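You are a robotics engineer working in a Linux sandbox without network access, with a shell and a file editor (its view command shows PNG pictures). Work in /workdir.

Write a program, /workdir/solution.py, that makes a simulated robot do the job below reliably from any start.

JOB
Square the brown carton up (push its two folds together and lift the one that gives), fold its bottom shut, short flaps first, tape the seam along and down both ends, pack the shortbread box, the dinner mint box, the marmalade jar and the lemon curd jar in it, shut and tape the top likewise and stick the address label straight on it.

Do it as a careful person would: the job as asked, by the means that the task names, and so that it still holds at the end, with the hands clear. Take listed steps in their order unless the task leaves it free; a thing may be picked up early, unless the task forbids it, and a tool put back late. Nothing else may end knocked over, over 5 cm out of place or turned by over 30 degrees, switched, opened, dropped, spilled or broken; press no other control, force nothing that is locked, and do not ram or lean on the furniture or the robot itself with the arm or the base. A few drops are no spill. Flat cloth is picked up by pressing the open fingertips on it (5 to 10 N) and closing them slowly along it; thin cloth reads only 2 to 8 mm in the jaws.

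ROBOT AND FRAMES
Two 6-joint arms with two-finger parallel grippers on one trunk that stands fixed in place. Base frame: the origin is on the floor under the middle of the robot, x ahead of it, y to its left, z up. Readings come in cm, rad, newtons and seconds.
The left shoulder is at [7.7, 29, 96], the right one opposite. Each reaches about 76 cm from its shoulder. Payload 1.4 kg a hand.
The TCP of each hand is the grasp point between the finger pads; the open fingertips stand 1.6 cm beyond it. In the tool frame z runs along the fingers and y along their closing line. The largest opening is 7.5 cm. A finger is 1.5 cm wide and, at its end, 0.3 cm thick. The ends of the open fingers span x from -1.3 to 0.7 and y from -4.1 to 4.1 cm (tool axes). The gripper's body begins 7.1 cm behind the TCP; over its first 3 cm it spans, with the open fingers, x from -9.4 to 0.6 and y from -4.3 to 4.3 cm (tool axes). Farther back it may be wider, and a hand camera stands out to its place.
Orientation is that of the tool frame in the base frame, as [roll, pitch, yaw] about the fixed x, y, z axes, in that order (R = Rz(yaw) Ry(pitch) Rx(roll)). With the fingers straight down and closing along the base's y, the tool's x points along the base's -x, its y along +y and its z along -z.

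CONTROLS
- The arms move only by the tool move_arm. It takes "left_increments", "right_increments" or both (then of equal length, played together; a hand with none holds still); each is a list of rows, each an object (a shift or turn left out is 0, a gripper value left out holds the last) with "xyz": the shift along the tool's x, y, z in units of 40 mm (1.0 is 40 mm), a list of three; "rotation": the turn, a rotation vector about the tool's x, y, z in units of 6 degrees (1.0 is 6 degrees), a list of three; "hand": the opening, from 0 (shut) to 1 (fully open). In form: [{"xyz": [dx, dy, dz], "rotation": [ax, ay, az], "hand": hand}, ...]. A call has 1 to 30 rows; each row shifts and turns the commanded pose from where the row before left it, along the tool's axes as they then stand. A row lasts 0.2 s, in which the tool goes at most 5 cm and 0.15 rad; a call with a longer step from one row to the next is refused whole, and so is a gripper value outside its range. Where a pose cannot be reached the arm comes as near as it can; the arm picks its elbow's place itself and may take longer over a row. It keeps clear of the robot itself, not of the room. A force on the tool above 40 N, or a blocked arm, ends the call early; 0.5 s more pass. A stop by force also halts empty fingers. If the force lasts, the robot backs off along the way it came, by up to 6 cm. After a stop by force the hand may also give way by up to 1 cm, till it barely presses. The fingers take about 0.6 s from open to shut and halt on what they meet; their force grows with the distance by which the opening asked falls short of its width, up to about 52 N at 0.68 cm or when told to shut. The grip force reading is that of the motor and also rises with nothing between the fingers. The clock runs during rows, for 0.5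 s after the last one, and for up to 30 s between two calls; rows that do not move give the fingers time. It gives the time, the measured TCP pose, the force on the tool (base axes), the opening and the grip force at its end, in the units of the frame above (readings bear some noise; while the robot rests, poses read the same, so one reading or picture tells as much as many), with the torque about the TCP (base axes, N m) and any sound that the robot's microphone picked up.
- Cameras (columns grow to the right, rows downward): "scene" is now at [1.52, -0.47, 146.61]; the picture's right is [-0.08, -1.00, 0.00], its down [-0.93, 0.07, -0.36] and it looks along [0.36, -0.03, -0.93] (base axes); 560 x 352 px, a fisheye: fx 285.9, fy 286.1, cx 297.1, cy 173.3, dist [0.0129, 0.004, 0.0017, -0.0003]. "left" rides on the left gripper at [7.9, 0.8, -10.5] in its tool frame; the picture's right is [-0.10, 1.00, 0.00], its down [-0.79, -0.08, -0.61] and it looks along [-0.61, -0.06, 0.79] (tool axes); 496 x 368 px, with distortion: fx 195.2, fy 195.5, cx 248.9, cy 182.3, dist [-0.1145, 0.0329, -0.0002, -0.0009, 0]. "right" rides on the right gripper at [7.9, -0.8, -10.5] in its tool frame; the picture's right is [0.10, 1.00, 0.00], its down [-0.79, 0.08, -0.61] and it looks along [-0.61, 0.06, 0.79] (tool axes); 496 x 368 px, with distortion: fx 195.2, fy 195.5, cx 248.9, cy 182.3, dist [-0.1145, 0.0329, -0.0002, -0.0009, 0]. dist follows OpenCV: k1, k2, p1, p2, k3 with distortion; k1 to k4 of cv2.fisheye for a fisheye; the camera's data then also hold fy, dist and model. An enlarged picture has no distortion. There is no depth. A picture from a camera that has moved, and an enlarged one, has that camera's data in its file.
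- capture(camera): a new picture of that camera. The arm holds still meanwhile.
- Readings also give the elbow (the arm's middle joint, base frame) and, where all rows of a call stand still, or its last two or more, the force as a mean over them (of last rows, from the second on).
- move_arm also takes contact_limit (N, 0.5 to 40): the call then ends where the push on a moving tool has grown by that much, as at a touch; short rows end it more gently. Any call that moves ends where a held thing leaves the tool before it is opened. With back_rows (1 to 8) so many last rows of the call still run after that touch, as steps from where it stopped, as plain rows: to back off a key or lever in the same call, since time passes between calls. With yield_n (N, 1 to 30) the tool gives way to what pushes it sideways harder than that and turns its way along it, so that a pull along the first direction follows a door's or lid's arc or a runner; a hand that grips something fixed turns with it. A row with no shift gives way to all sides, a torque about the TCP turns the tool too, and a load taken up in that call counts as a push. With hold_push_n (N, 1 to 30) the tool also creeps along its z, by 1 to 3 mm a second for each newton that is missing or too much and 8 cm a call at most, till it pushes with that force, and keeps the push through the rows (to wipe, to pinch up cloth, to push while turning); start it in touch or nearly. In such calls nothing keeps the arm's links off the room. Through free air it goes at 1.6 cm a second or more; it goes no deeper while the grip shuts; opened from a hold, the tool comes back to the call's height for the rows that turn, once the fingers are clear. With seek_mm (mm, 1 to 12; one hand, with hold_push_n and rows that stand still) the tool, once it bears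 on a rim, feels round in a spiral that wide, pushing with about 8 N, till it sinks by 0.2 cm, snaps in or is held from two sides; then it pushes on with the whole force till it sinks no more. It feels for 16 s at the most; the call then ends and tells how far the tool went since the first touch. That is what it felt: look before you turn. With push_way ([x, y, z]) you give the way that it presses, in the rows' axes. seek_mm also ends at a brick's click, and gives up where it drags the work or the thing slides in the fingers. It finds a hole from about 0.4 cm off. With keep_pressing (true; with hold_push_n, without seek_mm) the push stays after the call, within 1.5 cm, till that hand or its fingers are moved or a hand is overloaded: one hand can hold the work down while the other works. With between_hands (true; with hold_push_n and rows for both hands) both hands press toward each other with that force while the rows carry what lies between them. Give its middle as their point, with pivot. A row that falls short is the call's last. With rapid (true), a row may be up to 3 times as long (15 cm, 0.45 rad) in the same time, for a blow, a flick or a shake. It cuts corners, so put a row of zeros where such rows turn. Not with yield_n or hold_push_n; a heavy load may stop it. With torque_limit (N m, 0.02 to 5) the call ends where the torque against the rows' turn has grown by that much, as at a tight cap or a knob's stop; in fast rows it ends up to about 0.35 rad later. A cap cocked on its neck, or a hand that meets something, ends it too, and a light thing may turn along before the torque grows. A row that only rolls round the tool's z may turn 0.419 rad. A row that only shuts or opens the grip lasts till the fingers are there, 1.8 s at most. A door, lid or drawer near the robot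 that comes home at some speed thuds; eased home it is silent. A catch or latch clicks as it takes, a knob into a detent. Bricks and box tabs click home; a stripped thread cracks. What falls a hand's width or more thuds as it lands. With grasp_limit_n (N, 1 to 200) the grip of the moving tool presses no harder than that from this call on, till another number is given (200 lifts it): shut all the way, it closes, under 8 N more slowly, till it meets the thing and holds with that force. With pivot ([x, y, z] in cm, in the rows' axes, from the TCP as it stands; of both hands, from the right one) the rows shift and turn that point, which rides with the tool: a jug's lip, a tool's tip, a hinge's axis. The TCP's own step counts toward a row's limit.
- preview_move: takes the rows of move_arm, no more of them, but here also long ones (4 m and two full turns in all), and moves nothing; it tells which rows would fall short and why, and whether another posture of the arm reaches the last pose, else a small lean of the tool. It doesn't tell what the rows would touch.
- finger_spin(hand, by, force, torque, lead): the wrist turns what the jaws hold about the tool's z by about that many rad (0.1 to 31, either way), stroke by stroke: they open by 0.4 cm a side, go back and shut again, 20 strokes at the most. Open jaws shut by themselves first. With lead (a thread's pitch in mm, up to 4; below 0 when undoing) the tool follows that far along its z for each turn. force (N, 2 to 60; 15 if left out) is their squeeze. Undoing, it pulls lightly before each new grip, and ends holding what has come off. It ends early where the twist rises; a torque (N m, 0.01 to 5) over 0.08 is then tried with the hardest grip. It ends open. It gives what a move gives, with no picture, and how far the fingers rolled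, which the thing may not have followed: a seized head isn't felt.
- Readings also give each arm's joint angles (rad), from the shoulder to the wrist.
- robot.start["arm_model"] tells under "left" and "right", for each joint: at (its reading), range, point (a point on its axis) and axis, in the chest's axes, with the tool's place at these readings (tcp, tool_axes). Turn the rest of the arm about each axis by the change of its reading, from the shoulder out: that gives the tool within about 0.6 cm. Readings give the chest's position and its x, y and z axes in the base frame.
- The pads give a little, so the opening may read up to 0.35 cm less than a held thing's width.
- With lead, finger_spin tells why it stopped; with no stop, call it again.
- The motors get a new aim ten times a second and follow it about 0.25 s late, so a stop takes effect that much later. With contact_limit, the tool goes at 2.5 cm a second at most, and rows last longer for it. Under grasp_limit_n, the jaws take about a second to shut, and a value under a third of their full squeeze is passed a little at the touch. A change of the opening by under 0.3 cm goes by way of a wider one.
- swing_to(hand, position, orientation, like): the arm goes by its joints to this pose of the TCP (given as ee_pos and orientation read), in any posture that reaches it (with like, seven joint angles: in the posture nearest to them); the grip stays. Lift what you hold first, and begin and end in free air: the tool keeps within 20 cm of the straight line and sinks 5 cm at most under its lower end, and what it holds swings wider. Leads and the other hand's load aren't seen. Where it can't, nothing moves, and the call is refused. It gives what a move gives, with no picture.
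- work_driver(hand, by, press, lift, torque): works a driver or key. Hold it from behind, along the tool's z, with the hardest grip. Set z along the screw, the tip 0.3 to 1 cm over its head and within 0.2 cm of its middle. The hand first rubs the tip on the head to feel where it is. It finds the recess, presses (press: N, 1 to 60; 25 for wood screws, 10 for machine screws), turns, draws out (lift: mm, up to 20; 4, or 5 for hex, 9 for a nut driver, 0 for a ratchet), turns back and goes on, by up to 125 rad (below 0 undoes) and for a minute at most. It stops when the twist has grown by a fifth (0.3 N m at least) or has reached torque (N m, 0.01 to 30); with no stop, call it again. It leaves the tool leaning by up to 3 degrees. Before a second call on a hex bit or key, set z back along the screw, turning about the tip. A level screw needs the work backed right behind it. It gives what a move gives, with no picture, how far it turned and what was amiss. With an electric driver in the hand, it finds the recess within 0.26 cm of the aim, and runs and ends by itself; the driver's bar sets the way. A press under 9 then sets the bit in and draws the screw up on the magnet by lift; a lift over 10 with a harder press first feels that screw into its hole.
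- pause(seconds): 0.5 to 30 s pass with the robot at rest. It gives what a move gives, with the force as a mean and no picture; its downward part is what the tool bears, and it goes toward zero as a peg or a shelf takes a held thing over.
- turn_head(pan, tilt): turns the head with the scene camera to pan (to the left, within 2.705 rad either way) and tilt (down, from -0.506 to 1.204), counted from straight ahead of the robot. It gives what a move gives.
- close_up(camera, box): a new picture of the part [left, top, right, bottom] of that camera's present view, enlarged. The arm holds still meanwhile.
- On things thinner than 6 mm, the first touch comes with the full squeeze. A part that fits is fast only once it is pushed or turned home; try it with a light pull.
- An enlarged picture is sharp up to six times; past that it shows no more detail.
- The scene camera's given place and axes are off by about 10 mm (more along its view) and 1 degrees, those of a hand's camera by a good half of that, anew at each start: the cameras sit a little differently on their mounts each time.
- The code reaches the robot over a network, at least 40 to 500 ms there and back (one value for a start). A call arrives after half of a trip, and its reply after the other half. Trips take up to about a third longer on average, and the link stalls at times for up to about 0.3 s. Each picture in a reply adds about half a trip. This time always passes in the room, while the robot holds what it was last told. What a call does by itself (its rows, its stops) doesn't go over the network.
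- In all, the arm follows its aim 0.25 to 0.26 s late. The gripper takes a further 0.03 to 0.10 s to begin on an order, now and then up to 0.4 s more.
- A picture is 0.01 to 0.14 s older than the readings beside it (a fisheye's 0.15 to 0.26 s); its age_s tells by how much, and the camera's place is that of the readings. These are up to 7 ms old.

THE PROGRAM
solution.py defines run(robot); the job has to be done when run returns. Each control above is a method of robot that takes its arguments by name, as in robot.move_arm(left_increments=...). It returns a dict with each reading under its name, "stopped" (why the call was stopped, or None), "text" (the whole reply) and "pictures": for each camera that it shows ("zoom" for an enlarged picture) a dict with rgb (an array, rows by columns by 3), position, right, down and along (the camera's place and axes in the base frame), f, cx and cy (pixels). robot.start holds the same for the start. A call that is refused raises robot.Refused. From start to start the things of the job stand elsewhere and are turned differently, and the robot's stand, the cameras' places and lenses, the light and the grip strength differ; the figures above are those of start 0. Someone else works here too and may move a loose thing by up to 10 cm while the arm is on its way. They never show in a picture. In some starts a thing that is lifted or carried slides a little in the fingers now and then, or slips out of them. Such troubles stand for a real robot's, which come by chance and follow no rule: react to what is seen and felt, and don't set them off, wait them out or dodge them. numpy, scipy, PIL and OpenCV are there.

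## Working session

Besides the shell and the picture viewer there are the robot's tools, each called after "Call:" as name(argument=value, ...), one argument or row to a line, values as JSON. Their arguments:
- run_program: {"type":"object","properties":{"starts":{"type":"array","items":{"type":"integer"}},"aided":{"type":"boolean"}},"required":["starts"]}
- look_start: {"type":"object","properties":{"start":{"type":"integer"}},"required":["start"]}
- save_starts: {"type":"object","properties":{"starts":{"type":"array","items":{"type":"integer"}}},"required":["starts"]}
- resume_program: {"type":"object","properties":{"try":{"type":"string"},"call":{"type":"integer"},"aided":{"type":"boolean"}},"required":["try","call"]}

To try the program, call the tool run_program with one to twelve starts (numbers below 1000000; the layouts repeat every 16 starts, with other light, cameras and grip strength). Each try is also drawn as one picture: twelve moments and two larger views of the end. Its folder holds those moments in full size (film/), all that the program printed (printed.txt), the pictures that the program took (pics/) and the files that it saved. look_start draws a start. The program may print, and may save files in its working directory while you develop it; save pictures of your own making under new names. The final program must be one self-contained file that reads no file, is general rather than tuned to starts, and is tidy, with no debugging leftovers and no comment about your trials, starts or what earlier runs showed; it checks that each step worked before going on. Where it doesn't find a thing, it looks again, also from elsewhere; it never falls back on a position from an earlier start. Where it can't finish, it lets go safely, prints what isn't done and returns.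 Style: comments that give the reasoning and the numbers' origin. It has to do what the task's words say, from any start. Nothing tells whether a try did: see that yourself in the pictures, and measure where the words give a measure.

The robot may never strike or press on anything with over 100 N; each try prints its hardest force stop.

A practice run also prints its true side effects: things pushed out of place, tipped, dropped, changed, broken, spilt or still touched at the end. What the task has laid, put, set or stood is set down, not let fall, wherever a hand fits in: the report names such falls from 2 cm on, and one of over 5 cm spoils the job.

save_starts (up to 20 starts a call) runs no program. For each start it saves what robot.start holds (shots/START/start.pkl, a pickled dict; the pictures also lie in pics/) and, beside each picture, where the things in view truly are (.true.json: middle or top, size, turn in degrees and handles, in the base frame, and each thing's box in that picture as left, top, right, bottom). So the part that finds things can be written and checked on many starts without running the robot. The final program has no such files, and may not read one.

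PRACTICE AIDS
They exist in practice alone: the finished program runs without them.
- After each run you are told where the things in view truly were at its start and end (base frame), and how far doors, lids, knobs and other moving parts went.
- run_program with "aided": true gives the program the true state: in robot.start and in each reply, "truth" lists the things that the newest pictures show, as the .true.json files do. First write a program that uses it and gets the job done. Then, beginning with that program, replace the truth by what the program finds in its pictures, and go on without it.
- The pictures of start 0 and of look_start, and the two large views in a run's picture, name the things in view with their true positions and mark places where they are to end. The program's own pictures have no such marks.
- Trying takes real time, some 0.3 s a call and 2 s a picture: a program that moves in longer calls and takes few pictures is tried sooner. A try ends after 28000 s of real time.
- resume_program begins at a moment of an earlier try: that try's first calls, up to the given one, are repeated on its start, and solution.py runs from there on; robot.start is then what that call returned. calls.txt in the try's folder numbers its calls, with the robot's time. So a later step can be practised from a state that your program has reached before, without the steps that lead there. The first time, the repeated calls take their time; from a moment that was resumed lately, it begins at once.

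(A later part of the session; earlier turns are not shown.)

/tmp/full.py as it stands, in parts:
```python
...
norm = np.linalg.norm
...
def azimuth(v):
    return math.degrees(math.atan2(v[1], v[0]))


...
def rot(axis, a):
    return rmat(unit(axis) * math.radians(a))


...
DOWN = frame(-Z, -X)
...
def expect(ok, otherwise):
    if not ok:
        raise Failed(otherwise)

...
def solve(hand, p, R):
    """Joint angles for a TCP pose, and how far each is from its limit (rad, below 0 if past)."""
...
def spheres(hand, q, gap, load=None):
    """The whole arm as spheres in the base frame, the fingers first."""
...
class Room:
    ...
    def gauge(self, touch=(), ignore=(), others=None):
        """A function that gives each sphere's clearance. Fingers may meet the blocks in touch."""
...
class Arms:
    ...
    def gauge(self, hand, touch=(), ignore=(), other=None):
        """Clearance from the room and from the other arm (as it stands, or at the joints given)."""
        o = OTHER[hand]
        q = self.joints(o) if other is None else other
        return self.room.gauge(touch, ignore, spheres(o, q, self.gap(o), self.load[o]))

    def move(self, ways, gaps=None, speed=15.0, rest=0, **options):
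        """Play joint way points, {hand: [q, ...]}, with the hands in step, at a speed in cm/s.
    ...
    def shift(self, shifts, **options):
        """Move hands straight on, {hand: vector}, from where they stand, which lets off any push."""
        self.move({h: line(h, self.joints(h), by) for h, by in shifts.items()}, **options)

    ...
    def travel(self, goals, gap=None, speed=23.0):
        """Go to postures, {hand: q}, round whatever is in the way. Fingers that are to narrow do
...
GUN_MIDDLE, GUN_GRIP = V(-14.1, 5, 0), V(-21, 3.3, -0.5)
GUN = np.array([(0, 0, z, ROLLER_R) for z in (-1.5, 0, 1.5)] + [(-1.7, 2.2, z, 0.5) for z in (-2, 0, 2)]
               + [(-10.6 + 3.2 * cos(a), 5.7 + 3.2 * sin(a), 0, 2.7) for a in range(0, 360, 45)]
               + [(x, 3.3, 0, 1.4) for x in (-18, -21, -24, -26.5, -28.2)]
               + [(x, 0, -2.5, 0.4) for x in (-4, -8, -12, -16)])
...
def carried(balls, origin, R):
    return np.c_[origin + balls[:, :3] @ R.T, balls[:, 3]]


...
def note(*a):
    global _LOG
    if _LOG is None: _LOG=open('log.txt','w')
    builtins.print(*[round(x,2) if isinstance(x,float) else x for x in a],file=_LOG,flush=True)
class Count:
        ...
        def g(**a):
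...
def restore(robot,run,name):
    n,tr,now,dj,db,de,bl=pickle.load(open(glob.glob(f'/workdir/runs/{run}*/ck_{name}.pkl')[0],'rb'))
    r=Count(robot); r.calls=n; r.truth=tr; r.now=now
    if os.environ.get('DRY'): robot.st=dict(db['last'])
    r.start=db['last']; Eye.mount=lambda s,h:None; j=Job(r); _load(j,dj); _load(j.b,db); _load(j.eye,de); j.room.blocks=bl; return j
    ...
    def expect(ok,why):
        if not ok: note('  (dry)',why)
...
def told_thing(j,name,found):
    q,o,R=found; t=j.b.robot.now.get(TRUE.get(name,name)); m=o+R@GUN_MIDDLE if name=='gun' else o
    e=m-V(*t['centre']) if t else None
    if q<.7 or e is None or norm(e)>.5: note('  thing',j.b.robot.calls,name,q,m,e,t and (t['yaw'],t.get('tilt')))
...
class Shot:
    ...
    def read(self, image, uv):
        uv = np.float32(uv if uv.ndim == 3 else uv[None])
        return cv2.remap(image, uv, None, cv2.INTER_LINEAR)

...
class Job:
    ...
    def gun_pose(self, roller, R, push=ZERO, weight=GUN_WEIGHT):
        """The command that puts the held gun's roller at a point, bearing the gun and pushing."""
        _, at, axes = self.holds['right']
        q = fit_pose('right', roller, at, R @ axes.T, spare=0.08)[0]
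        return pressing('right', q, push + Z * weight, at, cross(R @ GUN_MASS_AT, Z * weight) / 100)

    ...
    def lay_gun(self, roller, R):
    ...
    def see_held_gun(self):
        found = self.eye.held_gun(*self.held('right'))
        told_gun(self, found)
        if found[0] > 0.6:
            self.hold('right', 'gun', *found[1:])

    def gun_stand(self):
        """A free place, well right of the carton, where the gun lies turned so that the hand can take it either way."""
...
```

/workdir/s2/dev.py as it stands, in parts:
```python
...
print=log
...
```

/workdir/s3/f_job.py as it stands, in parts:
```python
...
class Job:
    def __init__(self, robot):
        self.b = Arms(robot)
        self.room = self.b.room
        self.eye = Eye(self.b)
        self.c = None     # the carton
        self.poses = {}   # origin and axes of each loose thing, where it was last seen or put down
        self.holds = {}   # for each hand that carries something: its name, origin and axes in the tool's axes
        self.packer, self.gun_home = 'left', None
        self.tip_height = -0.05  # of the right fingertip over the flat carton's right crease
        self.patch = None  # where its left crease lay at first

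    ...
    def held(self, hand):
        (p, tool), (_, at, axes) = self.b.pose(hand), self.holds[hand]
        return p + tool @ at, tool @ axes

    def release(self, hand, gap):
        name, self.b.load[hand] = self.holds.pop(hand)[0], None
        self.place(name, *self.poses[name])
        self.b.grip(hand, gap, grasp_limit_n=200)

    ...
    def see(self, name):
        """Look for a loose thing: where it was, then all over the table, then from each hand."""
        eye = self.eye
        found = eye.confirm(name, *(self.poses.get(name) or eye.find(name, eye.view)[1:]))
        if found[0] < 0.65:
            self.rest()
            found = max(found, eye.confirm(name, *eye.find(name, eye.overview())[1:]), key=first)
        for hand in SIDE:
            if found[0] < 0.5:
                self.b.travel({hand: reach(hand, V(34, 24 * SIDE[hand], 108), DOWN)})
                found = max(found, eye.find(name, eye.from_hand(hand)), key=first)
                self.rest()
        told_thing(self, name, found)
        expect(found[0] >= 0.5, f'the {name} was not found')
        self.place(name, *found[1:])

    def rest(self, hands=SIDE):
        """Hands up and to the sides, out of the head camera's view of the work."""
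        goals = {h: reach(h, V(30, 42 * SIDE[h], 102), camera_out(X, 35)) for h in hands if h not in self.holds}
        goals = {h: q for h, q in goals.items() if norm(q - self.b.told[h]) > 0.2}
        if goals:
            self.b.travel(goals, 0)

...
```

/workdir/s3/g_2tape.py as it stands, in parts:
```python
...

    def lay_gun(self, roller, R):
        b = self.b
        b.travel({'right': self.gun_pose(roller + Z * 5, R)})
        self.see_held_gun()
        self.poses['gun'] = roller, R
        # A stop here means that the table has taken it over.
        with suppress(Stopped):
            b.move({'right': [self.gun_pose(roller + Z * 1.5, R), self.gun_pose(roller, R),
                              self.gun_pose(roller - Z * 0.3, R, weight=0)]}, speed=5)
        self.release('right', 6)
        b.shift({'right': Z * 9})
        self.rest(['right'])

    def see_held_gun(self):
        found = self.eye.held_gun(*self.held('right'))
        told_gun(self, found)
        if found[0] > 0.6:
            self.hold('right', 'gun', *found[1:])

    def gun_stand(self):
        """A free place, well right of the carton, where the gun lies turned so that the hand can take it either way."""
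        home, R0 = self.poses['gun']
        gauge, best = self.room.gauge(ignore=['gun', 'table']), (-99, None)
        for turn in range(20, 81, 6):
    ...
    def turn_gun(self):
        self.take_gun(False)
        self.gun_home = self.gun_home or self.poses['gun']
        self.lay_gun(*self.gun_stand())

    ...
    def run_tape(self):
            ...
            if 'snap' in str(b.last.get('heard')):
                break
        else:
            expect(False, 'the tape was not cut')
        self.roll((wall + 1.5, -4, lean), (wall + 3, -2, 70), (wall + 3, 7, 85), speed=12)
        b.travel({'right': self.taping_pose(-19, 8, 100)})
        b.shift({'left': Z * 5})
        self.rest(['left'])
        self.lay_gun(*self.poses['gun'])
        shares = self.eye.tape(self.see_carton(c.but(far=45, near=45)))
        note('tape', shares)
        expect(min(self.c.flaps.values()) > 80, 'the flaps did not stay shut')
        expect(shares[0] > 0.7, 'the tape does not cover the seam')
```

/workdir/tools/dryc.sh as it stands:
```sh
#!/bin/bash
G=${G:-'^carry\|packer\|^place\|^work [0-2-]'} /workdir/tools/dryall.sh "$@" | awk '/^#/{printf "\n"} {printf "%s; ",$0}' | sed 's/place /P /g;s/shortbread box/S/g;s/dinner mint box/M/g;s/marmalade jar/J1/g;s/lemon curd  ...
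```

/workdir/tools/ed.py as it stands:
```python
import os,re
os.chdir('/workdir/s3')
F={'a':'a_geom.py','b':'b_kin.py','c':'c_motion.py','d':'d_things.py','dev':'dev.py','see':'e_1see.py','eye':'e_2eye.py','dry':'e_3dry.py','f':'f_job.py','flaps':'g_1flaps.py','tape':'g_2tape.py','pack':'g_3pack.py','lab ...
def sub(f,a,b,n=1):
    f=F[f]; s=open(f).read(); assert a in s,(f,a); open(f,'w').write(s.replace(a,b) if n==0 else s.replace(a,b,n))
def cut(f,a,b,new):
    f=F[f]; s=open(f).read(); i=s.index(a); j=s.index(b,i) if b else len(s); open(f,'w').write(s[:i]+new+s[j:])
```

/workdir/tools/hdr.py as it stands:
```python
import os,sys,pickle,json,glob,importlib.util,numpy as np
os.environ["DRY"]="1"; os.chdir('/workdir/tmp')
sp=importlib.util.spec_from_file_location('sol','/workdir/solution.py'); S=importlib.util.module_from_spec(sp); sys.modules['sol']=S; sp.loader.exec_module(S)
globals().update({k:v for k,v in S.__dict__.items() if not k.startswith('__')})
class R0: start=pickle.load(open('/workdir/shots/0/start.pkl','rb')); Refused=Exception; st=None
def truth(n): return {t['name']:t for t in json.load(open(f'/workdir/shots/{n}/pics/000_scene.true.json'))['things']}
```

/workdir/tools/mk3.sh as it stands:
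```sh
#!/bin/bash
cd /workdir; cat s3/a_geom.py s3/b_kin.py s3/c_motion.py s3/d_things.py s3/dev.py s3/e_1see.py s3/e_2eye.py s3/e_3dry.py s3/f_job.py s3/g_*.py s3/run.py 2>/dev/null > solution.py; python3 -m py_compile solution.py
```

View /workdir/tmp/v.png

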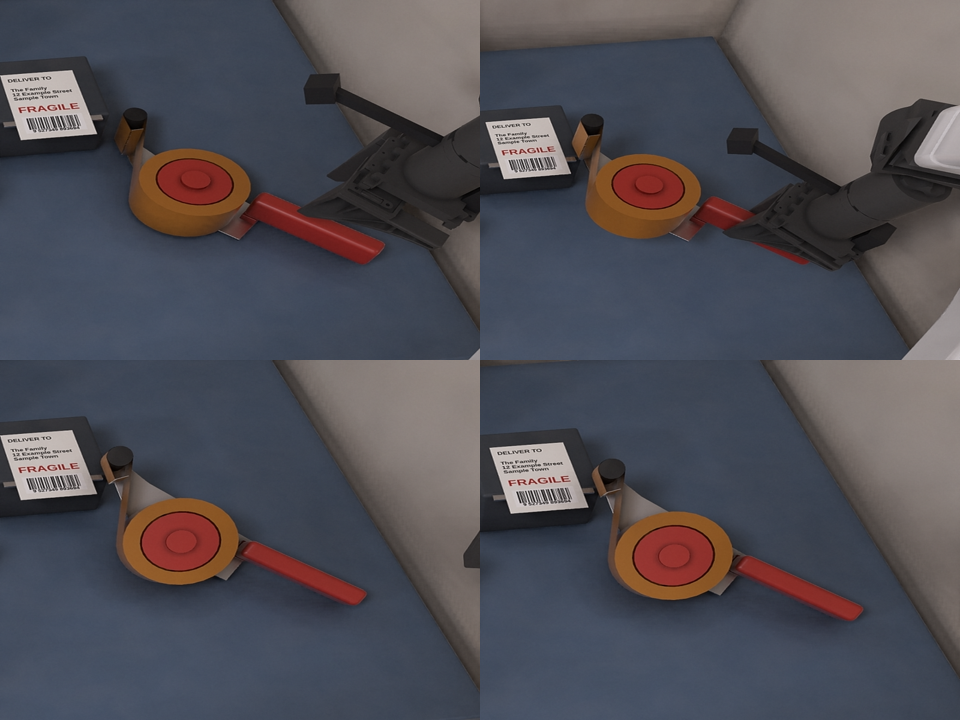

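```bash
cd /workdir; cat > tmp/e1.py <<'E'
exec(open('/workdir/tools/ed.py').read())
cut('tape',"    def lay_gun(self, roller, R):","    def see_held_gun","""    def lay_gun(self, roller, R):
        b = self.b
        b.travel({'right': self.gun_pose(roller + Z * 5, R)})
        self.see_held_gun()
        for _ in range(3):
            # Under this load the arm comes to rest up to 2 cm off, which is made up for.
            b.move({'right': [self.gun_pose(roller + Z * 5, R)]}, speed=8)
            aim = roller + np.clip(roller - self.held('right')[0], -2, 2) * (1, 1, 0)
            # A stop here means that the table has taken it over.
            with suppress(Stopped):
                b.move({'right': [self.gun_pose(aim + Z * z, R) for z in (4, 1.5, 0)]
                        + [self.gun_pose(aim - Z * 0.3, R, weight=0)]}, speed=5)
            note('  laid', aim - roller, self.held('right')[0] - roller)
            if self.held('right')[0][2] < roller[2] + 2.2:
                break
            # The roller has landed on something: try again further back.
            roller = roller - R[:, 0] * 2.5
        self.poses['gun'] = roller, R
        self.release('right', 6)
        b.shift({'right': Z * 9})
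        self.rest(['right'])

""")
sub('tape',"        self.lay_gun(*self.gun_stand())","        self.gun_place = self.gun_stand()\n        self.lay_gun(*self.gun_place)")
sub('tape',"        self.lay_gun(*self.poses['gun'])\n        shares","        self.lay_gun(*self.gun_place)\n        shares")
sub('f',"self.packer, self.gun_home = 'left', None","self.packer, self.gun_home, self.gun_place = 'left', None, None")
sub('f',"""        told_thing(self, name, found)
        expect(found[0] >= 0.5, f'the {name} was not found')""","""        told_thing(self, name, found)
        # It may just be hidden, so a poor likeness far from its last place does not count.
        far = name in self.poses and norm(found[1] - self.poses[name][0]) > 13
        expect(found[0] >= (0.65 if far else 0.5), f'the {name} was not found')""")
E
python3 tmp/e1.py; tools/mk3.sh; cat > tmp/gs.py <<'E'
exec(open('/workdir/tools/hdr.py').read())
import builtins
S.note=lambda *a:None
for run in ['071_start13','071_start14','067_start11','067_start4','071_start16','071_start15','071_start21','071_start22','067_start9','067_start10']:
    j=restore(R0(),run,3); roller,R=j.gun_stand(); g=j.room.gauge(ignore=['gun','table']); home,R0_=j.poses['gun']
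    grip = R @ rot(Y, -12) @ rot(Z, 180) @ DOWN; q,sl=solve('right', roller + R @ GUN_GRIP, grip); d=g(carried(GUN,roller,R))
    builtins.print(run[4:],roller,round(azimuth(R[:,0])),'turn',round(azimuth(R[:,0])-azimuth(R0_[:,0])),'d',(roller+R@GUN_MIDDLE-home-R0_@GUN_MIDDLE)[:2],'clear',round(d.min(),1),d.argmin(),'slack',round(sl.min(),2),sl.argmin(),'arm',round(g(spheres('right',q,6)).min(),1),'edge',round(carried(GUN,roller,R)[:,1].min()-j.eye.side,1))
E
python3 tmp/gs.py
```

```text
start13 [ 54.  -41.7  76.9] 31 turn 20 d [-7.  2.] clear 5.2 8 slack 0.28 5 arm 3.6 edge 10.1
start14 [ 59.8 -45.3  76.9] 32 turn 38 d [-7.  4.] clear 5.2 0 slack 0.26 5 arm 4.6 edge 10.9
start11 [ 52.1 -52.   76.9] 19 turn 20 d [-7.  2.] clear 10.4 0 slack 0.25 5 arm 3.2 edge 10.2
start4 [ 46.8 -38.   76.9] 36 turn 20 d [-4.  8.] clear 6.3 0 slack 0.5 5 arm 4.4 edge 11.6
start16 [ 64.1 -33.8  76.9] 43 turn 32 d [-1.  2.] clear 2.4 8 slack 0.19 5 arm 2.8 edge 8.0
start15 [ 50.1 -49.8  76.9] 22 turn 20 d [-7.  4.] clear 11.9 18 slack 0.34 5 arm 3.6 edge 10.8
start21 [ 52.2 -59.3  76.9] 13 turn 20 d [-7. -0.] clear 10.9 7 slack 0.21 5 arm 3.8 edge 10.5
start22 [ 62.1 -33.6  76.9] 43 turn 32 d [2. 2.] clear 2.9 0 slack 0.22 5 arm 2.8 edge 8.1
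start9 [ 66.8 -32.7  76.9] 48 turn 38 d [-4.  6.] clear 3.3 8 slack 0.26 5 arm 2.3 edge 7.3
start10 [ 53.2 -47.9  76.9] 28 turn 26 d [-13.   4.] clear 9.9 0 slack 0.35 5 arm 3.2 edge 10.2
```

```bash
cd /workdir; tools/mk3.sh; W=70 G='FAILED\|CRASH\|AGAIN\|DONE' tools/dryc.sh 0 1 12 6
```

```text
#0 dry ok 773 s 318 calls; DONE; 
#1 dry ok 720 s 284 calls; DONE; 
#12 dry ok 765 s 302 calls; DONE; 
#6 dry ok 760 s 313 calls; DONE; 
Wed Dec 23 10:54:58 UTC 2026
```

```bash
cd /workdir; ls runs | tail -3; grep -c "def run" solution.py; grep -n "^UPTO" solution.py
```

```text
071_start22
072_start17
073_start17
2
2272:UPTO = 99
```

Call:
run_program(
  starts=[12,17,22,18,19,23,24,25],
  aided=true,
)

```text
start 12: the program ran to its end; ended at 981 s after 464 calls; force stops 0; side effects: none; picture: runs/074_start12/film.png
truly, at the start (base frame, cm): brown carton middle [49.1, -18.9, 74.2], turned -109.0 degrees; shortbread box middle [58.0, 8.3, 75.8], turned -62.0 degrees; brown carton inside top [44.9, -17.4, 82.8], turned -109.0 degrees; dinner mint box middle [69.6, -26.2, 75.5], turned -175.0 degrees; marmalade jar middle [68.9, 3.4, 77.0], turned -113.0 degrees; lemon curd jar middle [44.4, 5.9, 77.0], turned -15.0 degrees; address label middle [67.6, -37.8, 81.5], turned -102.0 degrees; brown carton back bottom flap middle [34.6, -31.9, 75.2], turned to 0.0 degrees (shut 90.0, open 0.0); microwave timer dial middle [58.0, 31.6, 100.7], turned to 0.0 degrees (shut 0.0, open 300.0); brown carton back wall middle [43.5, -35.0, 75.2], turned to 178.0 degrees (shut 90.0, open 0.0); brown carton front bottom flap middle [40.2, -15.8, 74.2], turned to 0.0 degrees (shut 90.0, open 0.0); microwave power dial middle [58.0, 31.6, 110.4],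 turned to 180.0 degrees (shut 0.0, open 180.0); brown carton left bottom flap middle [41.8, -12.6, 74.9], turned to 0.0 degrees (shut 90.0, open 0.0); microwave door middle [60.8, 54.6, 105.1], turned to 0.0 degrees (shut 0.0, open 100.0); brown carton left wall middle [50.3, -15.6, 74.9], turned to 2.0 degrees (shut 90.0, open 0.0); brown carton back top flap middle [52.4, -38.0, 75.2], turned to 0.0 degrees (shut 90.0, open 0.0)
truly, at the end (base frame, cm): brown carton middle [50.9, -9.4, 79.2], turned -52.0 degrees; lemon curd jar middle [36.1, -11.1, 77.7], turned 50.0 degrees; address label middle [41.6, -17.6, 84.5], turned 39.0 degrees; microwave timer dial middle [58.0, 31.6, 100.7], turned to 0.0 degrees (shut 0.0, open 300.0); microwave power dial middle [58.0, 31.6, 110.4], turned to 180.0 degrees (shut 0.0, open 180.0); brown carton back top flap middle [40.6, -17.5, 84.3], turned to 90.0 degrees (shut 90.0, open 0.0); brown carton back wall middle [37.2, -20.1, 79.2], turned to 90.2 degrees (shut 90.0, open 0.0); brown carton right top flap middle [48.9, -21.0, 83.9], turned to 89.8 degrees (shut 90.0, open 0.0); microwave door middle [60.8, 54.6, 105.1], turned to 0.0 degrees (shut 0.0, open 100.0); brown carton right wall middle [51.5, -24.4, 79.2], turned to 89.8 degrees (shut 90.0, open 0.0); brown carton back bottom flap middle [40.6, -17.5, 74.2], turned to 90.0 degrees (shut 90.0, open 0.0); brown carton front top flap middle [47.5, -12.1, 84.3], turned to 90.0 degrees (shut 90.0, open 0.0); brown carton left top flap middle [39.2, -8.6, 83.9], turned to 89.8 degrees (shut 90.0, open 0.0); red tape gun middle [58.0, -53.9, 76.9], turned -2.0 degrees; brown carton left wall middle [36.6, -5.2, 79.2], turned to 89.8 degrees (shut 90.0, open 0.0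); top sink unit drawer middle [64.6, 54.5, 78.8], slid to 0.0 (shut 0.0, open 47.5)
truly, parts that move: brown carton back bottom flap turns from 90 (shut) to 0 (open) degrees: 0 at the start, 0 to 90.3 on the way, 90 at the end; microwave timer dial turns from 0 (shut) to 300 (open) degrees: 0 at the start, 0 to 0 on the way, 0 at the end; brown carton back wall turns from 90 (shut) to 0 (open) degrees: 178 at the start, 45 to 178 on the way, 90.2 at the end; brown carton front bottom flap turns from 90 (shut) to 0 (open) degrees: 0 at the start, 0 to 90.2 on the way, 90 at the end; microwave power dial turns from 0 (shut) to 180 (open) degrees: 180 at the start, 180 to 180 on the way, 180 at the end; brown carton left bottom flap turns from 90 (shut) to 0 (open) degrees: 0 at the start, 0 to 144.4 on the way, 89.7 at the end; microwave door turns from 0 (shut) to 100 (open) degrees: 0 at the start, 0 to 0 on the way, 0 at the end; brown carton left wall turns from 90 (shut) to 0 (open) degrees: 2 at the start, 2 to 135 on the way, 89.8 at the end
Trying again: the dinner mint box could not be set down
Trying again: stopped in row 6 (left hand): the arm was blocked (hand on something outside); the commanded pose is now the measured one
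Trying again: the label is not in the hand
The carton is packed, taped and labelled.

start 17: the program ran to its end; ended at 187 s after 128 calls; force stops 0; side effects: gift carton front bottom is still touched; picture: runs/074_start17/film.png
truly, at the start (base frame, cm): brown carton middle [29.8, -2.9, 74.2], turned -79.0 degrees; shortbread box middle [52.0, 7.8, 75.8], turned 9.0 degrees; brown carton inside top [25.4, -3.8, 82.8], turned -79.0 degrees; dinner mint box middle [53.9, 29.1, 75.5], turned 102.0 degrees; marmalade jar middle [28.0, 18.0, 77.0], turned -62.0 degrees; lemon curd jar middle [40.3, 28.2, 77.0], turned -79.0 degrees; address label middle [52.8, -22.5, 81.5], turned -97.0 degrees; brown carton back wall middle [33.2, -19.5, 75.2], turned to 178.0 degrees (shut 90.0, open 0.0); brown carton back bottom flap middle [24.0, -21.4, 75.2], turned to 0.0 degrees (shut 90.0, open 0.0); brown carton back top flap middle [42.4, -17.7, 75.2], turned to 0.0 degrees (shut 90.0, open 0.0); brown carton left wall middle [29.1, 0.5, 74.9], turned to 2.0 degrees (shut 90.0, open 0.0); brown carton front bottom flap middle [20.6, -4.8, 74.2], turned to 0.0 degrees (shut 90.0, open 0.0); brown carton front top flap middle [39.0, -1.0, 74.2], turned to 0.0 degrees (shut 90.0, open 0.0); brown carton left bottom flap middle [20.3, -1.2, 74.9], turned to 0.0 degrees (shut 90.0, open 0.0); brown carton left top flap middle [37.9, 2.3, 74.9], turned to 0.0 degrees (shut 90.0, open 0.0); microwave power dial middle [43.0, 46.7, 110.4], turned to 180.0 degrees (shut 0.0, open 180.0)
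truly, at the end (base frame, cm): brown carton middle [23.1, -6.8, 81.7], turned -80.0 degrees; shortbread box middle [48.2, 16.7, 75.8], turned -21.0 degrees; dinner mint box middle [53.9, 29.1, 75.5], turned 102.0 degrees; marmalade jar middle [30.7, 24.4, 77.0], turned -65.0 degrees; lemon curd jar middle [40.3, 28.2, 77.0], turned -79.0 degrees; address label middle [52.8, -22.5, 81.5], turned -97.0 degrees; microwave timer dial middle [43.0, 46.7, 100.7], turned to 0.0 degrees (shut 0.0, open 300.0); microwave power dial middle [43.0, 46.7, 110.4], turned to 180.0 degrees (shut 0.0, open 180.0); brown carton right bottom flap middle [22.0, -23.8, 91.4], turned to -0.0 degrees (shut 90.0, open 0.0); brown carton right wall middle [29.7, -22.0, 87.1], turned to 66.6 degrees (shut 90.0, open 0.0); brown carton back bottom flap middle [24.2, -15.2, 99.5], turned to 0.0 degrees (shut 90.0, open 0.0); red tape gun middle [41.5, -45.6, 76.9], turned 18.0 degrees; brown carton back wall middle [32.2, -13.4, 94.9], turned to 113.4 degrees (shut 90.0, open 0.0); brown carton right top flap middle [37.3, -20.2, 82.7], turned to 0.9 degrees (shut 90.0, open 0.0); microwave door middle [45.8, 69.6, 105.1], turned to 0.0 degrees (shut 0.0, open 100.0); brown carton back top flap middle [40.2, -11.5, 90.4], turned to -1.0 degrees (shut 90.0, open 0.0)
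truly, parts that move: brown carton back wall turns from 90 (shut) to 0 (open) degrees: 178 at the start, 45 to 178 on the way, 113.4 at the end; brown carton back bottom flap turns from 90 (shut) to 0 (open) degrees: 0 at the start, 0 to 0 on the way, 0 at the end; brown carton back top flap turns from 90 (shut) to 0 (open) degrees: 0 at the start, -1 to 0 on the way, -1 at the end; brown carton left wall turns from 90 (shut) to 0 (open) degrees: 2 at the start, 2 to 135 on the way, 67 at the end; brown carton front bottom flap turns from 90 (shut) to 0 (open) degrees: 0 at the start, 0 to 0.3 on the way, 0.1 at the end; brown carton front top flap turns from 90 (shut) to 0 (open) degrees: 0 at the start, 0 to 3 on the way, 1.7 at the end; brown carton left bottom flap turns from 90 (shut) to 0 (open) degrees: 0 at the start, 0 to 6.8 on the way, 1.2 at the end; brown carton left top flap turns from 90 (shut) to 0 (open) degrees: 0 at the start, 0 to 2.1 on the way, 0 at the end
Trying again: stopped in row 5 (left hand): the held thing left the tool; the commanded pose is now the measured one
Trying again: the carton was not found
Stopped because the carton was not found. Not done: stand it on its top, fold the bottom shut, turn the tape gun round, tape the bottom, turn the carton over, pack the shortbread box, pack the dinner mint box, pack the marmalade jar, pack the lemon curd jar, fold the top shut, tape the top, put the tape gun back, stick the label on

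start 22: the program ran to its end; ended at 965 s after 409 calls; force stops 0; side effects: none; picture: runs/074_start22/film.png
truly, at the start (base frame, cm): brown carton middle [42.5, 0.0, 74.2], turned -90.0 degrees; shortbread box middle [60.8, 22.1, 75.8], turned -116.0 degrees; brown carton inside top [38.0, 0.0, 82.8], turned -90.0 degrees; dinner mint box middle [62.2, 9.3, 75.5], turned -116.0 degrees; marmalade jar middle [32.8, 25.0, 77.0], turned 98.0 degrees; lemon curd jar middle [50.6, 20.5, 77.0], turned 170.0 degrees; address label middle [63.5, -23.5, 81.5], turned -90.0 degrees; brown carton left bottom flap middle [33.5, 3.5, 74.9], turned to 0.0 degrees (shut 90.0, open 0.0); red tape gun middle [46.4, -41.6, 76.9], turned 10.0 degrees; brown carton left wall middle [42.5, 3.5, 74.9], turned to 2.0 degrees (shut 90.0, open 0.0); brown carton front bottom flap middle [33.1, 0.0, 74.2], turned to 0.0 degrees (shut 90.0, open 0.0); microwave timer dial middle [53.0, 46.6, 100.7], turned to 0.0 degrees (shut 0.0, open 300.0); brown carton right bottom flap middle [33.5, -20.5, 74.5], turned to -0.0 degrees (shut 90.0, open 0.0); brown carton left top flap middle [51.5, 3.5, 74.9], turned to 0.0 degrees (shut 90.0, open 0.0); microwave power dial middle [53.0, 46.6, 110.4], turned to 180.0 degrees (shut 0.0, open 180.0); brown carton back bottom flap middle [33.1, -17.0, 75.2], turned to 0.0 degrees (shut 90.0, open 0.0)
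truly, at the end (base frame, cm): brown carton middle [48.4, 6.7, 79.2], turned -38.0 degrees; lemon curd jar middle [34.2, 1.9, 77.7], turned -107.0 degrees; address label middle [41.4, -3.2, 84.5], turned 52.0 degrees; microwave timer dial middle [53.0, 46.6, 100.7], turned to 0.0 degrees (shut 0.0, open 300.0); microwave power dial middle [53.0, 46.6, 110.4], turned to 180.0 degrees (shut 0.0, open 180.0); red tape gun middle [46.0, -41.8, 76.9], turned 10.0 degrees; microwave door middle [55.8, 69.6, 105.1], turned to 0.0 degrees (shut 0.0, open 100.0); brown carton left wall middle [33.5, 7.4, 79.2], turned to 89.2 degrees (shut 90.0, open 0.0); brown carton left top flap middle [36.9, 4.8, 83.9], turned to 89.7 degrees (shut 90.0, open 0.0); brown carton back wall middle [37.7, -7.0, 79.2], turned to 90.8 degrees (shut 90.0, open 0.0); brown carton back top flap middle [40.4, -3.7, 84.3], turned to 89.9 degrees (shut 90.0, open 0.0); brown carton front top flap middle [45.7, 3.3, 84.3], turned to 89.9 degrees (shut 90.0, open 0.0)
truly, parts that move: brown carton left bottom flap turns from 90 (shut) to 0 (open) degrees: 0 at the start, 0 to 148.6 on the way, 89.7 at the end; brown carton left wall turns from 90 (shut) to 0 (open) degrees: 2 at the start, 2 to 135 on the way, 89.2 at the end; brown carton front bottom flap turns from 90 (shut) to 0 (open) degrees: 0 at the start, -1.4 to 90.3 on the way, 90 at the end; microwave timer dial turns from 0 (shut) to 300 (open) degrees: 0 at the start, 0 to 0 on the way, 0 at the end; brown carton right bottom flap turns from 90 (shut) to 0 (open) degrees: -0 at the start, -0 to 141.5 on the way, 89.7 at the end; brown carton left top flap turns from 90 (shut) to 0 (open) degrees: 0 at the start, -1.6 to 115.5 on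 the way, 89.7 at the end; microwave power dial turns from 0 (shut) to 180 (open) degrees: 180 at the start, 180 to 180 on the way, 180 at the end; brown carton back bottom flap turns from 90 (shut) to 0 (open) degrees: 0 at the start, -1 to 90.3 on the way, 90 at the end
The carton is packed, taped and labelled.

start 18: the program ran to its end; ended at 876 s after 405 calls; force stops 0; side effects: none; picture: runs/074_start18/film.png
truly, at the start (base frame, cm): brown carton middle [33.3, -10.4, 74.2], turned -95.0 degrees; shortbread box middle [48.2, 17.5, 75.8], turned -81.0 degrees; brown carton inside top [28.9, -10.0, 82.8], turned -95.0 degrees; dinner mint box middle [51.0, 4.6, 75.5], turned 163.0 degrees; marmalade jar middle [31.3, 9.2, 77.0], turned -65.0 degrees; lemon curd jar middle [39.3, 24.4, 77.0], turned 80.0 degrees; address label middle [59.4, -34.4, 81.5], turned -74.0 degrees; brown carton front bottom flap middle [24.0, -9.6, 74.2], turned to 0.0 degrees (shut 90.0, open 0.0); brown carton left wall middle [33.6, -6.9, 74.9], turned to 2.0 degrees (shut 90.0, open 0.0); brown carton left bottom flap middle [24.7, -6.1, 74.9], turned to 0.0 degrees (shut 90.0, open 0.0); brown carton back wall middle [31.8, -27.3, 75.2], turned to 178.0 degrees (shut 90.0, open 0.0); brown carton back bottom flap middle [22.4, -26.5, 75.2], turned to 0.0 degrees (shut 90.0, open 0.0); brown carton front top flap middle [42.7, -11.3, 74.2], turned to 0.0 degrees (shut 90.0, open 0.0); brown carton left top flap middle [42.6, -7.7, 74.9], turned to 0.0 degrees (shut 90.0, open 0.0); brown carton back top flap middle [41.1, -28.2, 75.2], turned to 0.0 degrees (shut 90.0, open 0.0); microwave timer dial middle [48.0, 36.7, 100.7], turned to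 0.0 degrees (shut 0.0, open 300.0)
truly, at the end (base frame, cm): brown carton middle [46.3, -16.3, 79.2], turned -60.0 degrees; dinner mint box middle [36.0, -23.8, 76.1], turned 120.0 degrees; lemon curd jar middle [31.4, -15.7, 77.7], turned 143.0 degrees; address label middle [36.2, -23.0, 84.5], turned 29.0 degrees; microwave timer dial middle [48.0, 36.7, 100.7], turned to 0.0 degrees (shut 0.0, open 300.0); microwave power dial middle [48.0, 36.7, 110.4], turned to 180.0 degrees (shut 0.0, open 180.0); brown carton right top flap middle [42.7, -27.6, 83.9], turned to 89.8 degrees (shut 90.0, open 0.0); brown carton back top flap middle [35.1, -23.0, 84.3], turned to 90.1 degrees (shut 90.0, open 0.0); microwave door middle [50.8, 59.6, 105.1], turned to 0.0 degrees (shut 0.0, open 100.0); brown carton back wall middle [31.3, -25.2, 79.2], turned to 90.7 degrees (shut 90.0, open 0.0); brown carton right wall middle [44.9, -31.3, 79.2], turned to 89.3 degrees (shut 90.0, open 0.0); red tape gun middle [42.5, -51.9, 76.9], turned 12.0 degrees; brown carton front top flap middle [42.5, -18.5, 84.3], turned to 90.1 degrees (shut 90.0, open 0.0); brown carton left top flap middle [34.9, -13.9, 83.9], turned to 89.8 degrees (shut 90.0, open 0.0); top sink unit drawer middle [54.6, 59.5, 78.8], slid to 0.0 (shut 0.0, open 47.5); brown carton left wall middle [32.7, -10.2, 79.2], turned to 89.3 degrees (shut 90.0, open 0.0)
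truly, parts that move: brown carton front bottom flap turns from 90 (shut) to 0 (open) degrees: 0 at the start, 0 to 90.3 on the way, 90 at the end; brown carton left wall turns from 90 (shut) to 0 (open) degrees: 2 at the start, 2 to 135 on the way, 89.3 at the end; brown carton left bottom flap turns from 90 (shut) to 0 (open) degrees: 0 at the start, 0 to 149.1 on the way, 89.7 at the end; brown carton back wall turns from 90 (shut) to 0 (open) degrees: 178 at the start, 45 to 178 on the way, 90.7 at the end; brown carton back bottom flap turns from 90 (shut) to 0 (open) degrees: 0 at the start, 0 to 90.3 on the way, 90 at the end; brown carton front top flap turns from 90 (shut) to 0 (open) degrees: 0 at the start, -0.5 to 90.3 on the way, 90.1 at the end; brown carton left top flap turns from 90 (shut) to 0 (open) degrees: 0 at the start, 0 to 115 on the way, 89.8 at the end; brown carton back top flap turns from 90 (shut) to 0 (open) degrees: 0 at the start, -1.5 to 90.3 on the way, 90.1 at the end
Trying again: the dinner mint box is not in the hand
The carton is packed, taped and labelled.

start 19: the program ran to its end; ended at 845 s after 395 calls; force stops 0; side effects: none; picture: runs/074_start19/film.png
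truly, at the start (base frame, cm): brown carton middle [43.6, -7.4, 74.2], turned -98.0 degrees; shortbread box middle [39.6, 16.0, 75.8], turned 178.0 degrees; brown carton inside top [39.2, -6.7, 82.8], turned -98.0 degrees; dinner mint box middle [63.6, 9.5, 75.5], turned 110.0 degrees; marmalade jar middle [58.4, 21.0, 77.0], turned 179.0 degrees; lemon curd jar middle [40.1, 25.6, 77.0], turned 11.0 degrees; address label middle [67.1, -29.1, 81.5], turned -84.0 degrees; brown carton front bottom flap middle [34.4, -6.0, 74.2], turned to 0.0 degrees (shut 90.0, open 0.0); brown carton left bottom flap middle [35.3, -2.6, 74.9], turned to 0.0 degrees (shut 90.0, open 0.0); brown carton back bottom flap middle [31.9, -22.8, 75.2], turned to 0.0 degrees (shut 90.0, open 0.0); brown carton left wall middle [44.2, -3.9, 74.9], turned to 2.0 degrees (shut 90.0, open 0.0); brown carton back wall middle [41.1, -24.2, 75.2], turned to 178.0 degrees (shut 90.0, open 0.0); brown carton front top flap middle [52.9, -8.8, 74.2], turned to 0.0 degrees (shut 90.0, open 0.0); brown carton left top flap middle [53.1, -5.2, 74.9], turned to 0.0 degrees (shut 90.0, open 0.0); brown carton back top flap middle [50.4, -25.6, 75.2], turned to 0.0 degrees (shut 90.0, open 0.0); microwave timer dial middle [53.0, 41.7, 100.7], turned to 0.0 degrees (shut 0.0, open 300.0)
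truly, at the end (base frame, cm): brown carton middle [49.0, -11.0, 79.2], turned -55.0 degrees; lemon curd jar middle [34.1, -11.3, 77.7], turned 79.0 degrees; address label middle [39.2, -18.4, 84.5], turned 35.0 degrees; microwave timer dial middle [53.0, 41.7, 100.7], turned to 0.0 degrees (shut 0.0, open 300.0); microwave power dial middle [53.0, 41.7, 110.4], turned to 180.0 degrees (shut 0.0, open 180.0); brown carton back top flap middle [38.4, -18.6, 84.3], turned to 89.9 degrees (shut 90.0, open 0.0); brown carton back wall middle [34.9, -21.1, 79.2], turned to 90.9 degrees (shut 90.0, open 0.0); brown carton right top flap middle [46.4, -22.5, 83.9], turned to 89.8 degrees (shut 90.0, open 0.0); microwave door middle [55.8, 64.6, 105.1], turned to 0.0 degrees (shut 0.0, open 100.0); brown carton right wall middle [48.9, -26.1, 79.2], turned to 89.1 degrees (shut 90.0, open 0.0); red tape gun middle [53.4, -45.8, 76.9], turned 6.0 degrees; brown carton front top flap middle [45.5, -13.5, 84.3], turned to 90.1 degrees (shut 90.0, open 0.0); brown carton back bottom flap middle [38.4, -18.6, 74.2], turned to 90.0 degrees (shut 90.0, open 0.0); brown carton left top flap middle [37.5, -9.5, 83.9], turned to 89.8 degrees (shut 90.0, open 0.0); top sink unit drawer middle [59.6, 64.5, 78.8], slid to 0.0 (shut 0.0, open 47.5); brown carton left wall middle [35.0, -6.0, 79.2], turned to 89.1 degrees (shut 90.0, open 0.0)
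truly, parts that move: brown carton front bottom flap turns from 90 (shut) to 0 (open) degrees: 0 at the start, -1.5 to 90.1 on the way, 90 at the end; brown carton left bottom flap turns from 90 (shut) to 0 (open) degrees: 0 at the start, 0 to 139.3 on the way, 89.7 at the end; brown carton back bottom flap turns from 90 (shut) to 0 (open) degrees: 0 at the start, -1.5 to 90.3 on the way, 90 at the end; brown carton left wall turns from 90 (shut) to 0 (open) degrees: 2 at the start, 2 to 135 on the way, 89.1 at the end; brown carton back wall turns from 90 (shut) to 0 (open) degrees: 178 at the start, 45 to 178 on the way, 90.9 at the end; brown carton front top flap turns from 90 (shut) to 0 (open) degrees: 0 at the start, -0.3 to 90.3 on the way, 90.1 at the end; brown carton left top flap turns from 90 (shut) to 0 (open) degrees: 0 at the start, 0 to 116.1 on the way, 89.8 at the end; brown carton back top flap turns from 90 (shut) to 0 (open) degrees: 0 at the start, -2 to 90.1 on the way, 89.9 at the end
The carton is packed, taped and labelled.

start 23: the program ran to its end; ended at 851 s after 393 calls; force stops 0; side effects: none; picture: runs/074_start23/film.png
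truly, at the start (base frame, cm): brown carton middle [41.8, -10.0, 74.2], turned -106.0 degrees; shortbread box middle [55.0, 19.0, 75.8], turned 16.0 degrees; brown carton inside top [37.5, -8.7, 82.8], turned -106.0 degrees; dinner mint box middle [57.4, 5.4, 75.5], turned -15.0 degrees; marmalade jar middle [30.9, 12.4, 77.0], turned 31.0 degrees; lemon curd jar middle [28.1, 23.0, 77.0], turned 54.0 degrees; address label middle [61.4, -34.0, 81.5], turned -65.0 degrees; microwave timer dial middle [48.0, 36.7, 100.7], turned to 0.0 degrees (shut 0.0, open 300.0); microwave power dial middle [48.0, 36.7, 110.4], turned to 180.0 degrees (shut 0.0, open 180.0); brown carton front bottom flap middle [32.7, -7.3, 74.2], turned to 0.0 degrees (shut 90.0, open 0.0); brown carton back bottom flap middle [28.0, -23.7, 75.2], turned to 0.0 degrees (shut 90.0, open 0.0); brown carton left bottom flap middle [34.1, -4.1, 74.9], turned to 0.0 degrees (shut 90.0, open 0.0); brown carton back wall middle [37.0, -26.3, 75.2], turned to 178.0 degrees (shut 90.0, open 0.0); brown carton left wall middle [42.7, -6.6, 74.9], turned to 2.0 degrees (shut 90.0, open 0.0); microwave door middle [50.8, 59.6, 105.1], turned to 0.0 degrees (shut 0.0, open 100.0); brown carton front top flap middle [50.8, -12.6, 74.2], turned to 0.0 degrees (shut 90.0, open 0.0)
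truly, at the end (base frame, cm): brown carton middle [47.6, -13.3, 79.2], turned -59.0 degrees; marmalade jar middle [47.5, -22.5, 77.7], turned 87.0 degrees; lemon curd jar middle [41.3, -26.3, 77.7], turned 56.0 degrees; address label middle [37.7, -20.2, 84.5], turned 31.0 degrees; microwave timer dial middle [48.0, 36.7, 100.7], turned to 0.0 degrees (shut 0.0, open 300.0); microwave power dial middle [48.0, 36.7, 110.4], turned to 180.0 degrees (shut 0.0, open 180.0); microwave door middle [50.8, 59.6, 105.1], turned to 0.0 degrees (shut 0.0, open 100.0); brown carton back top flap middle [36.5, -20.3, 84.3], turned to 90.0 degrees (shut 90.0, open 0.0); brown carton right top flap middle [44.2, -24.7, 83.9], turned to 89.8 degrees (shut 90.0, open 0.0); brown carton back wall middle [32.8, -22.5, 79.2], turned to 90.9 degrees (shut 90.0, open 0.0); brown carton right wall middle [46.5, -28.3, 79.2], turned to 89.1 degrees (shut 90.0, open 0.0); brown carton front top flap middle [43.9, -15.6, 84.3], turned to 90.1 degrees (shut 90.0, open 0.0); red tape gun middle [49.3, -53.6, 76.9], turned 2.0 degrees; brown carton right bottom flap middle [44.2, -24.7, 74.5], turned to 89.7 degrees (shut 90.0, open 0.0); brown carton back bottom flap middle [36.5, -20.3, 74.2], turned to 90.0 degrees (shut 90.0, open 0.0); brown carton left top flap middle [36.2, -11.2, 83.9], turned to 89.8 degrees (shut 90.0, open 0.0)
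truly, parts that move: microwave timer dial turns from 0 (shut) to 300 (open) degrees: 0 at the start, 0 to 0 on the way, 0 at the end; microwave power dial turns from 0 (shut) to 180 (open) degrees: 180 at the start, 180 to 180 on the way, 180 at the end; brown carton front bottom flap turns from 90 (shut) to 0 (open) degrees: 0 at the start, -1.5 to 90.3 on the way, 90 at the end; brown carton back bottom flap turns from 90 (shut) to 0 (open) degrees: 0 at the start, -1.5 to 90.3 on the way, 90 at the end; brown carton left bottom flap turns from 90 (shut) to 0 (open) degrees: 0 at the start, 0 to 147.1 on the way, 89.7 at the end; brown carton back wall turns from 90 (shut) to 0 (open) degrees: 178 at the start, 45 to 178 on the way, 90.9 at the end; brown carton left wall turns from 90 (shut) to 0 (open) degrees: 2 at the start, 2 to 135 on the way, 89.1 at the end; microwave door turns from 0 (shut) to 100 (open) degrees: 0 at the start, 0 to 0 on the way, 0 at the end
Trying again: stopped in row 5 (left hand): the held thing left the tool; the commanded pose is now the measured one
The carton is packed, taped and labelled.

start 24: the program ran to its end; ended at 833 s after 405 calls; force stops 0; side effects: none; picture: runs/074_start24/film.png
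truly, at the start (base frame, cm): brown carton middle [35.3, -14.3, 74.2], turned -98.0 degrees; shortbread box middle [44.1, 5.9, 75.8], turned -19.0 degrees; brown carton inside top [30.9, -13.6, 82.8], turned -98.0 degrees; dinner mint box middle [61.3, 3.0, 75.5], turned 109.0 degrees; marmalade jar middle [27.5, 12.2, 77.0], turned -143.0 degrees; lemon curd jar middle [38.2, 23.3, 77.0], turned -166.0 degrees; address label middle [56.0, -30.7, 81.5], turned -93.0 degrees; brown carton back wall middle [32.8, -31.1, 75.2], turned to 178.0 degrees (shut 90.0, open 0.0); brown carton back bottom flap middle [23.5, -29.7, 75.2], turned to 0.0 degrees (shut 90.0, open 0.0); brown carton left wall middle [35.8, -10.8, 74.9], turned to 2.0 degrees (shut 90.0, open 0.0); brown carton back top flap middle [42.1, -32.5, 75.2], turned to 0.0 degrees (shut 90.0, open 0.0); brown carton front bottom flap middle [26.0, -12.9, 74.2], turned to 0.0 degrees (shut 90.0, open 0.0); brown carton left bottom flap middle [26.9, -9.5, 74.9], turned to 0.0 degrees (shut 90.0, open 0.0); brown carton front top flap middle [44.6, -15.7, 74.2], turned to 0.0 degrees (shut 90.0, open 0.0); microwave timer dial middle [48.0, 36.6, 100.7], turned to 0.0 degrees (shut 0.0, open 300.0); brown carton left top flap middle [44.7, -12.1, 74.9], turned to 0.0 degrees (shut 90.0, open 0.0)
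truly, at the end (base frame, cm): brown carton middle [41.3, -13.8, 79.2], turned -61.0 degrees; marmalade jar middle [40.8, -23.6, 77.7], turned -148.0 degrees; lemon curd jar middle [34.8, -27.5, 77.7], turned 147.0 degrees; address label middle [30.7, -20.9, 84.5], turned 33.0 degrees; microwave timer dial middle [48.0, 36.6, 100.7], turned to 0.0 degrees (shut 0.0, open 300.0); microwave power dial middle [48.0, 36.6, 110.4], turned to 180.0 degrees (shut 0.0, open 180.0); brown carton right top flap middle [37.6, -25.0, 83.9], turned to 89.8 degrees (shut 90.0, open 0.0); microwave door middle [50.8, 59.6, 105.1], turned to 0.0 degrees (shut 0.0, open 100.0); brown carton back top flap middle [30.0, -20.3, 84.3], turned to 90.1 degrees (shut 90.0, open 0.0); brown carton right wall middle [39.7, -28.7, 79.2], turned to 89.5 degrees (shut 90.0, open 0.0); brown carton back wall middle [26.2, -22.4, 79.2], turned to 90.5 degrees (shut 90.0, open 0.0); brown carton front top flap middle [37.5, -15.9, 84.3], turned to 90.1 degrees (shut 90.0, open 0.0); red tape gun middle [49.4, -55.0, 76.9], turned 2.0 degrees; brown carton left top flap middle [29.9, -11.2, 83.9], turned to 89.8 degrees (shut 90.0, open 0.0); top sink unit drawer middle [54.6, 59.5, 78.8], slid to 0.0 (shut 0.0, open 47.5); label feeder middle [58.6, -30.9, 77.7], turned -93.0 degrees
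truly, parts that move: brown carton back wall turns from 90 (shut) to 0 (open) degrees: 178 at the start, 45 to 178 on the way, 90.5 at the end; brown carton back bottom flap turns from 90 (shut) to 0 (open) degrees: 0 at the start, -1.5 to 90.3 on the way, 90 at the end; brown carton left wall turns from 90 (shut) to 0 (open) degrees: 2 at the start, 2 to 135 on the way, 89.5 at the end; brown carton back top flap turns from 90 (shut) to 0 (open) degrees: 0 at the start, 0 to 90.3 on the way, 90.1 at the end; brown carton front bottom flap turns from 90 (shut) to 0 (open) degrees: 0 at the start, -1.5 to 90.3 on the way, 90 at the end; brown carton left bottom flap turns from 90 (shut) to 0 (open) degrees: 0 at the start, 0 to 141.2 on the way, 89.7 at the end; brown carton front top flap turns from 90 (shut) to 0 (open) degrees: 0 at the start, -0.1 to 90.3 on the way, 90.1 at the end; microwave timer dial turns from 0 (shut) to 300 (open) degrees: 0 at the start, 0 to 0 on the way, 0 at the end
Trying again: stopped in row 2 (right hand): the held thing left the tool; the commanded pose is now the measured one
The carton is packed, taped and labelled.

start 25: the program ran to its end; ended at 1030 s after 422 calls; force stops 0; side effects: none; picture: runs/074_start25/film.png
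truly, at the start (base frame, cm): brown carton middle [47.4, -2.8, 74.2], turned -80.0 degrees; shortbread box middle [63.1, 19.0, 75.8], turned -41.0 degrees; brown carton inside top [43.1, -3.6, 82.8], turned -80.0 degrees; dinner mint box middle [67.1, 5.6, 75.5], turned 171.0 degrees; marmalade jar middle [39.3, 28.6, 77.0], turned -175.0 degrees; lemon curd jar middle [34.8, 21.2, 77.0], turned -93.0 degrees; brown carton front bottom flap middle [38.2, -4.4, 74.2], turned to 0.0 degrees (shut 90.0, open 0.0); brown carton left bottom flap middle [38.0, -0.9, 74.9], turned to 0.0 degrees (shut 90.0, open 0.0); brown carton back bottom flap middle [41.1, -21.2, 75.2], turned to 0.0 degrees (shut 90.0, open 0.0); brown carton left wall middle [46.8, 0.6, 74.9], turned to 2.0 degrees (shut 90.0, open 0.0); brown carton back wall middle [50.4, -19.6, 75.2], turned to 178.0 degrees (shut 90.0, open 0.0); brown carton front top flap middle [56.7, -1.2, 74.2], turned to 0.0 degrees (shut 90.0, open 0.0); brown carton left top flap middle [55.7, 2.2, 74.9], turned to 0.0 degrees (shut 90.0, open 0.0); brown carton back top flap middle [59.6, -18.0, 75.2], turned to 0.0 degrees (shut 90.0, open 0.0); microwave timer dial middle [58.0, 46.7, 100.7], turned to 0.0 degrees (shut 0.0, open 300.0); microwave power dial middle [58.0, 46.7, 110.4], turned to 180.0 degrees (shut 0.0, open 180.0)
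truly, at the end (base frame, cm): brown carton middle [51.7, -11.7, 79.2], turned -54.0 degrees; marmalade jar middle [43.6, -8.2, 77.7], turned -99.0 degrees; lemon curd jar middle [37.4, -13.1, 77.7], turned -28.0 degrees; address label middle [42.9, -19.3, 84.5], turned 38.0 degrees; microwave timer dial middle [58.0, 46.7, 100.7], turned to 0.0 degrees (shut 0.0, open 300.0); brown carton back top flap middle [41.2, -19.5, 84.3], turned to 90.1 degrees (shut 90.0, open 0.0); microwave power dial middle [58.0, 46.7, 110.4], turned to 180.0 degrees (shut 0.0, open 180.0); brown carton back wall middle [37.7, -22.0, 79.2], turned to 90.6 degrees (shut 90.0, open 0.0); brown carton right top flap middle [49.3, -23.2, 83.9], turned to 89.8 degrees (shut 90.0, open 0.0); brown carton right wall middle [51.8, -26.7, 79.2], turned to 89.4 degrees (shut 90.0, open 0.0); brown carton back bottom flap middle [41.2, -19.5, 74.2], turned to 90.0 degrees (shut 90.0, open 0.0); brown carton front top flap middle [48.2, -14.2, 84.3], turned to 90.1 degrees (shut 90.0, open 0.0); brown carton left top flap middle [40.1, -10.5, 83.9], turned to 89.8 degrees (shut 90.0, open 0.0); red tape gun middle [56.9, -45.8, 76.9], turned 9.0 degrees; brown carton left wall middle [37.5, -7.0, 79.2], turned to 89.4 degrees (shut 90.0, open 0.0); microwave door middle [60.8, 69.6, 105.1], turned to 0.0 degrees (shut 0.0, open 100.0)
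truly, parts that move: brown carton front bottom flap turns from 90 (shut) to 0 (open) degrees: 0 at the start, -1.4 to 90.3 on the way, 90 at the end; brown carton left bottom flap turns from 90 (shut) to 0 (open) degrees: 0 at the start, 0 to 146.6 on the way, 89.7 at the end; brown carton back bottom flap turns from 90 (shut) to 0 (open) degrees: 0 at the start, -1.5 to 90.3 on the way, 90 at the end; brown carton left wall turns from 90 (shut) to 0 (open) degrees: 2 at the start, 2 to 135 on the way, 89.4 at the end; brown carton back wall turns from 90 (shut) to 0 (open) degrees: 178 at the start, 45 to 178 on the way, 90.6 at the end; brown carton front top flap turns from 90 (shut) to 0 (open) degrees: 0 at the start, -2.6 to 90.3 on the way, 90.1 at the end; brown carton left top flap turns from 90 (shut) to 0 (open) degrees: 0 at the start, -1.5 to 112.7 on the way, 89.8 at the end; brown carton back top flap turns from 90 (shut) to 0 (open) degrees: 0 at the start, -0.5 to 90.3 on the way, 90.1 at the end
Trying again: the fold did not give
The carton is packed, taped and labelled.
```

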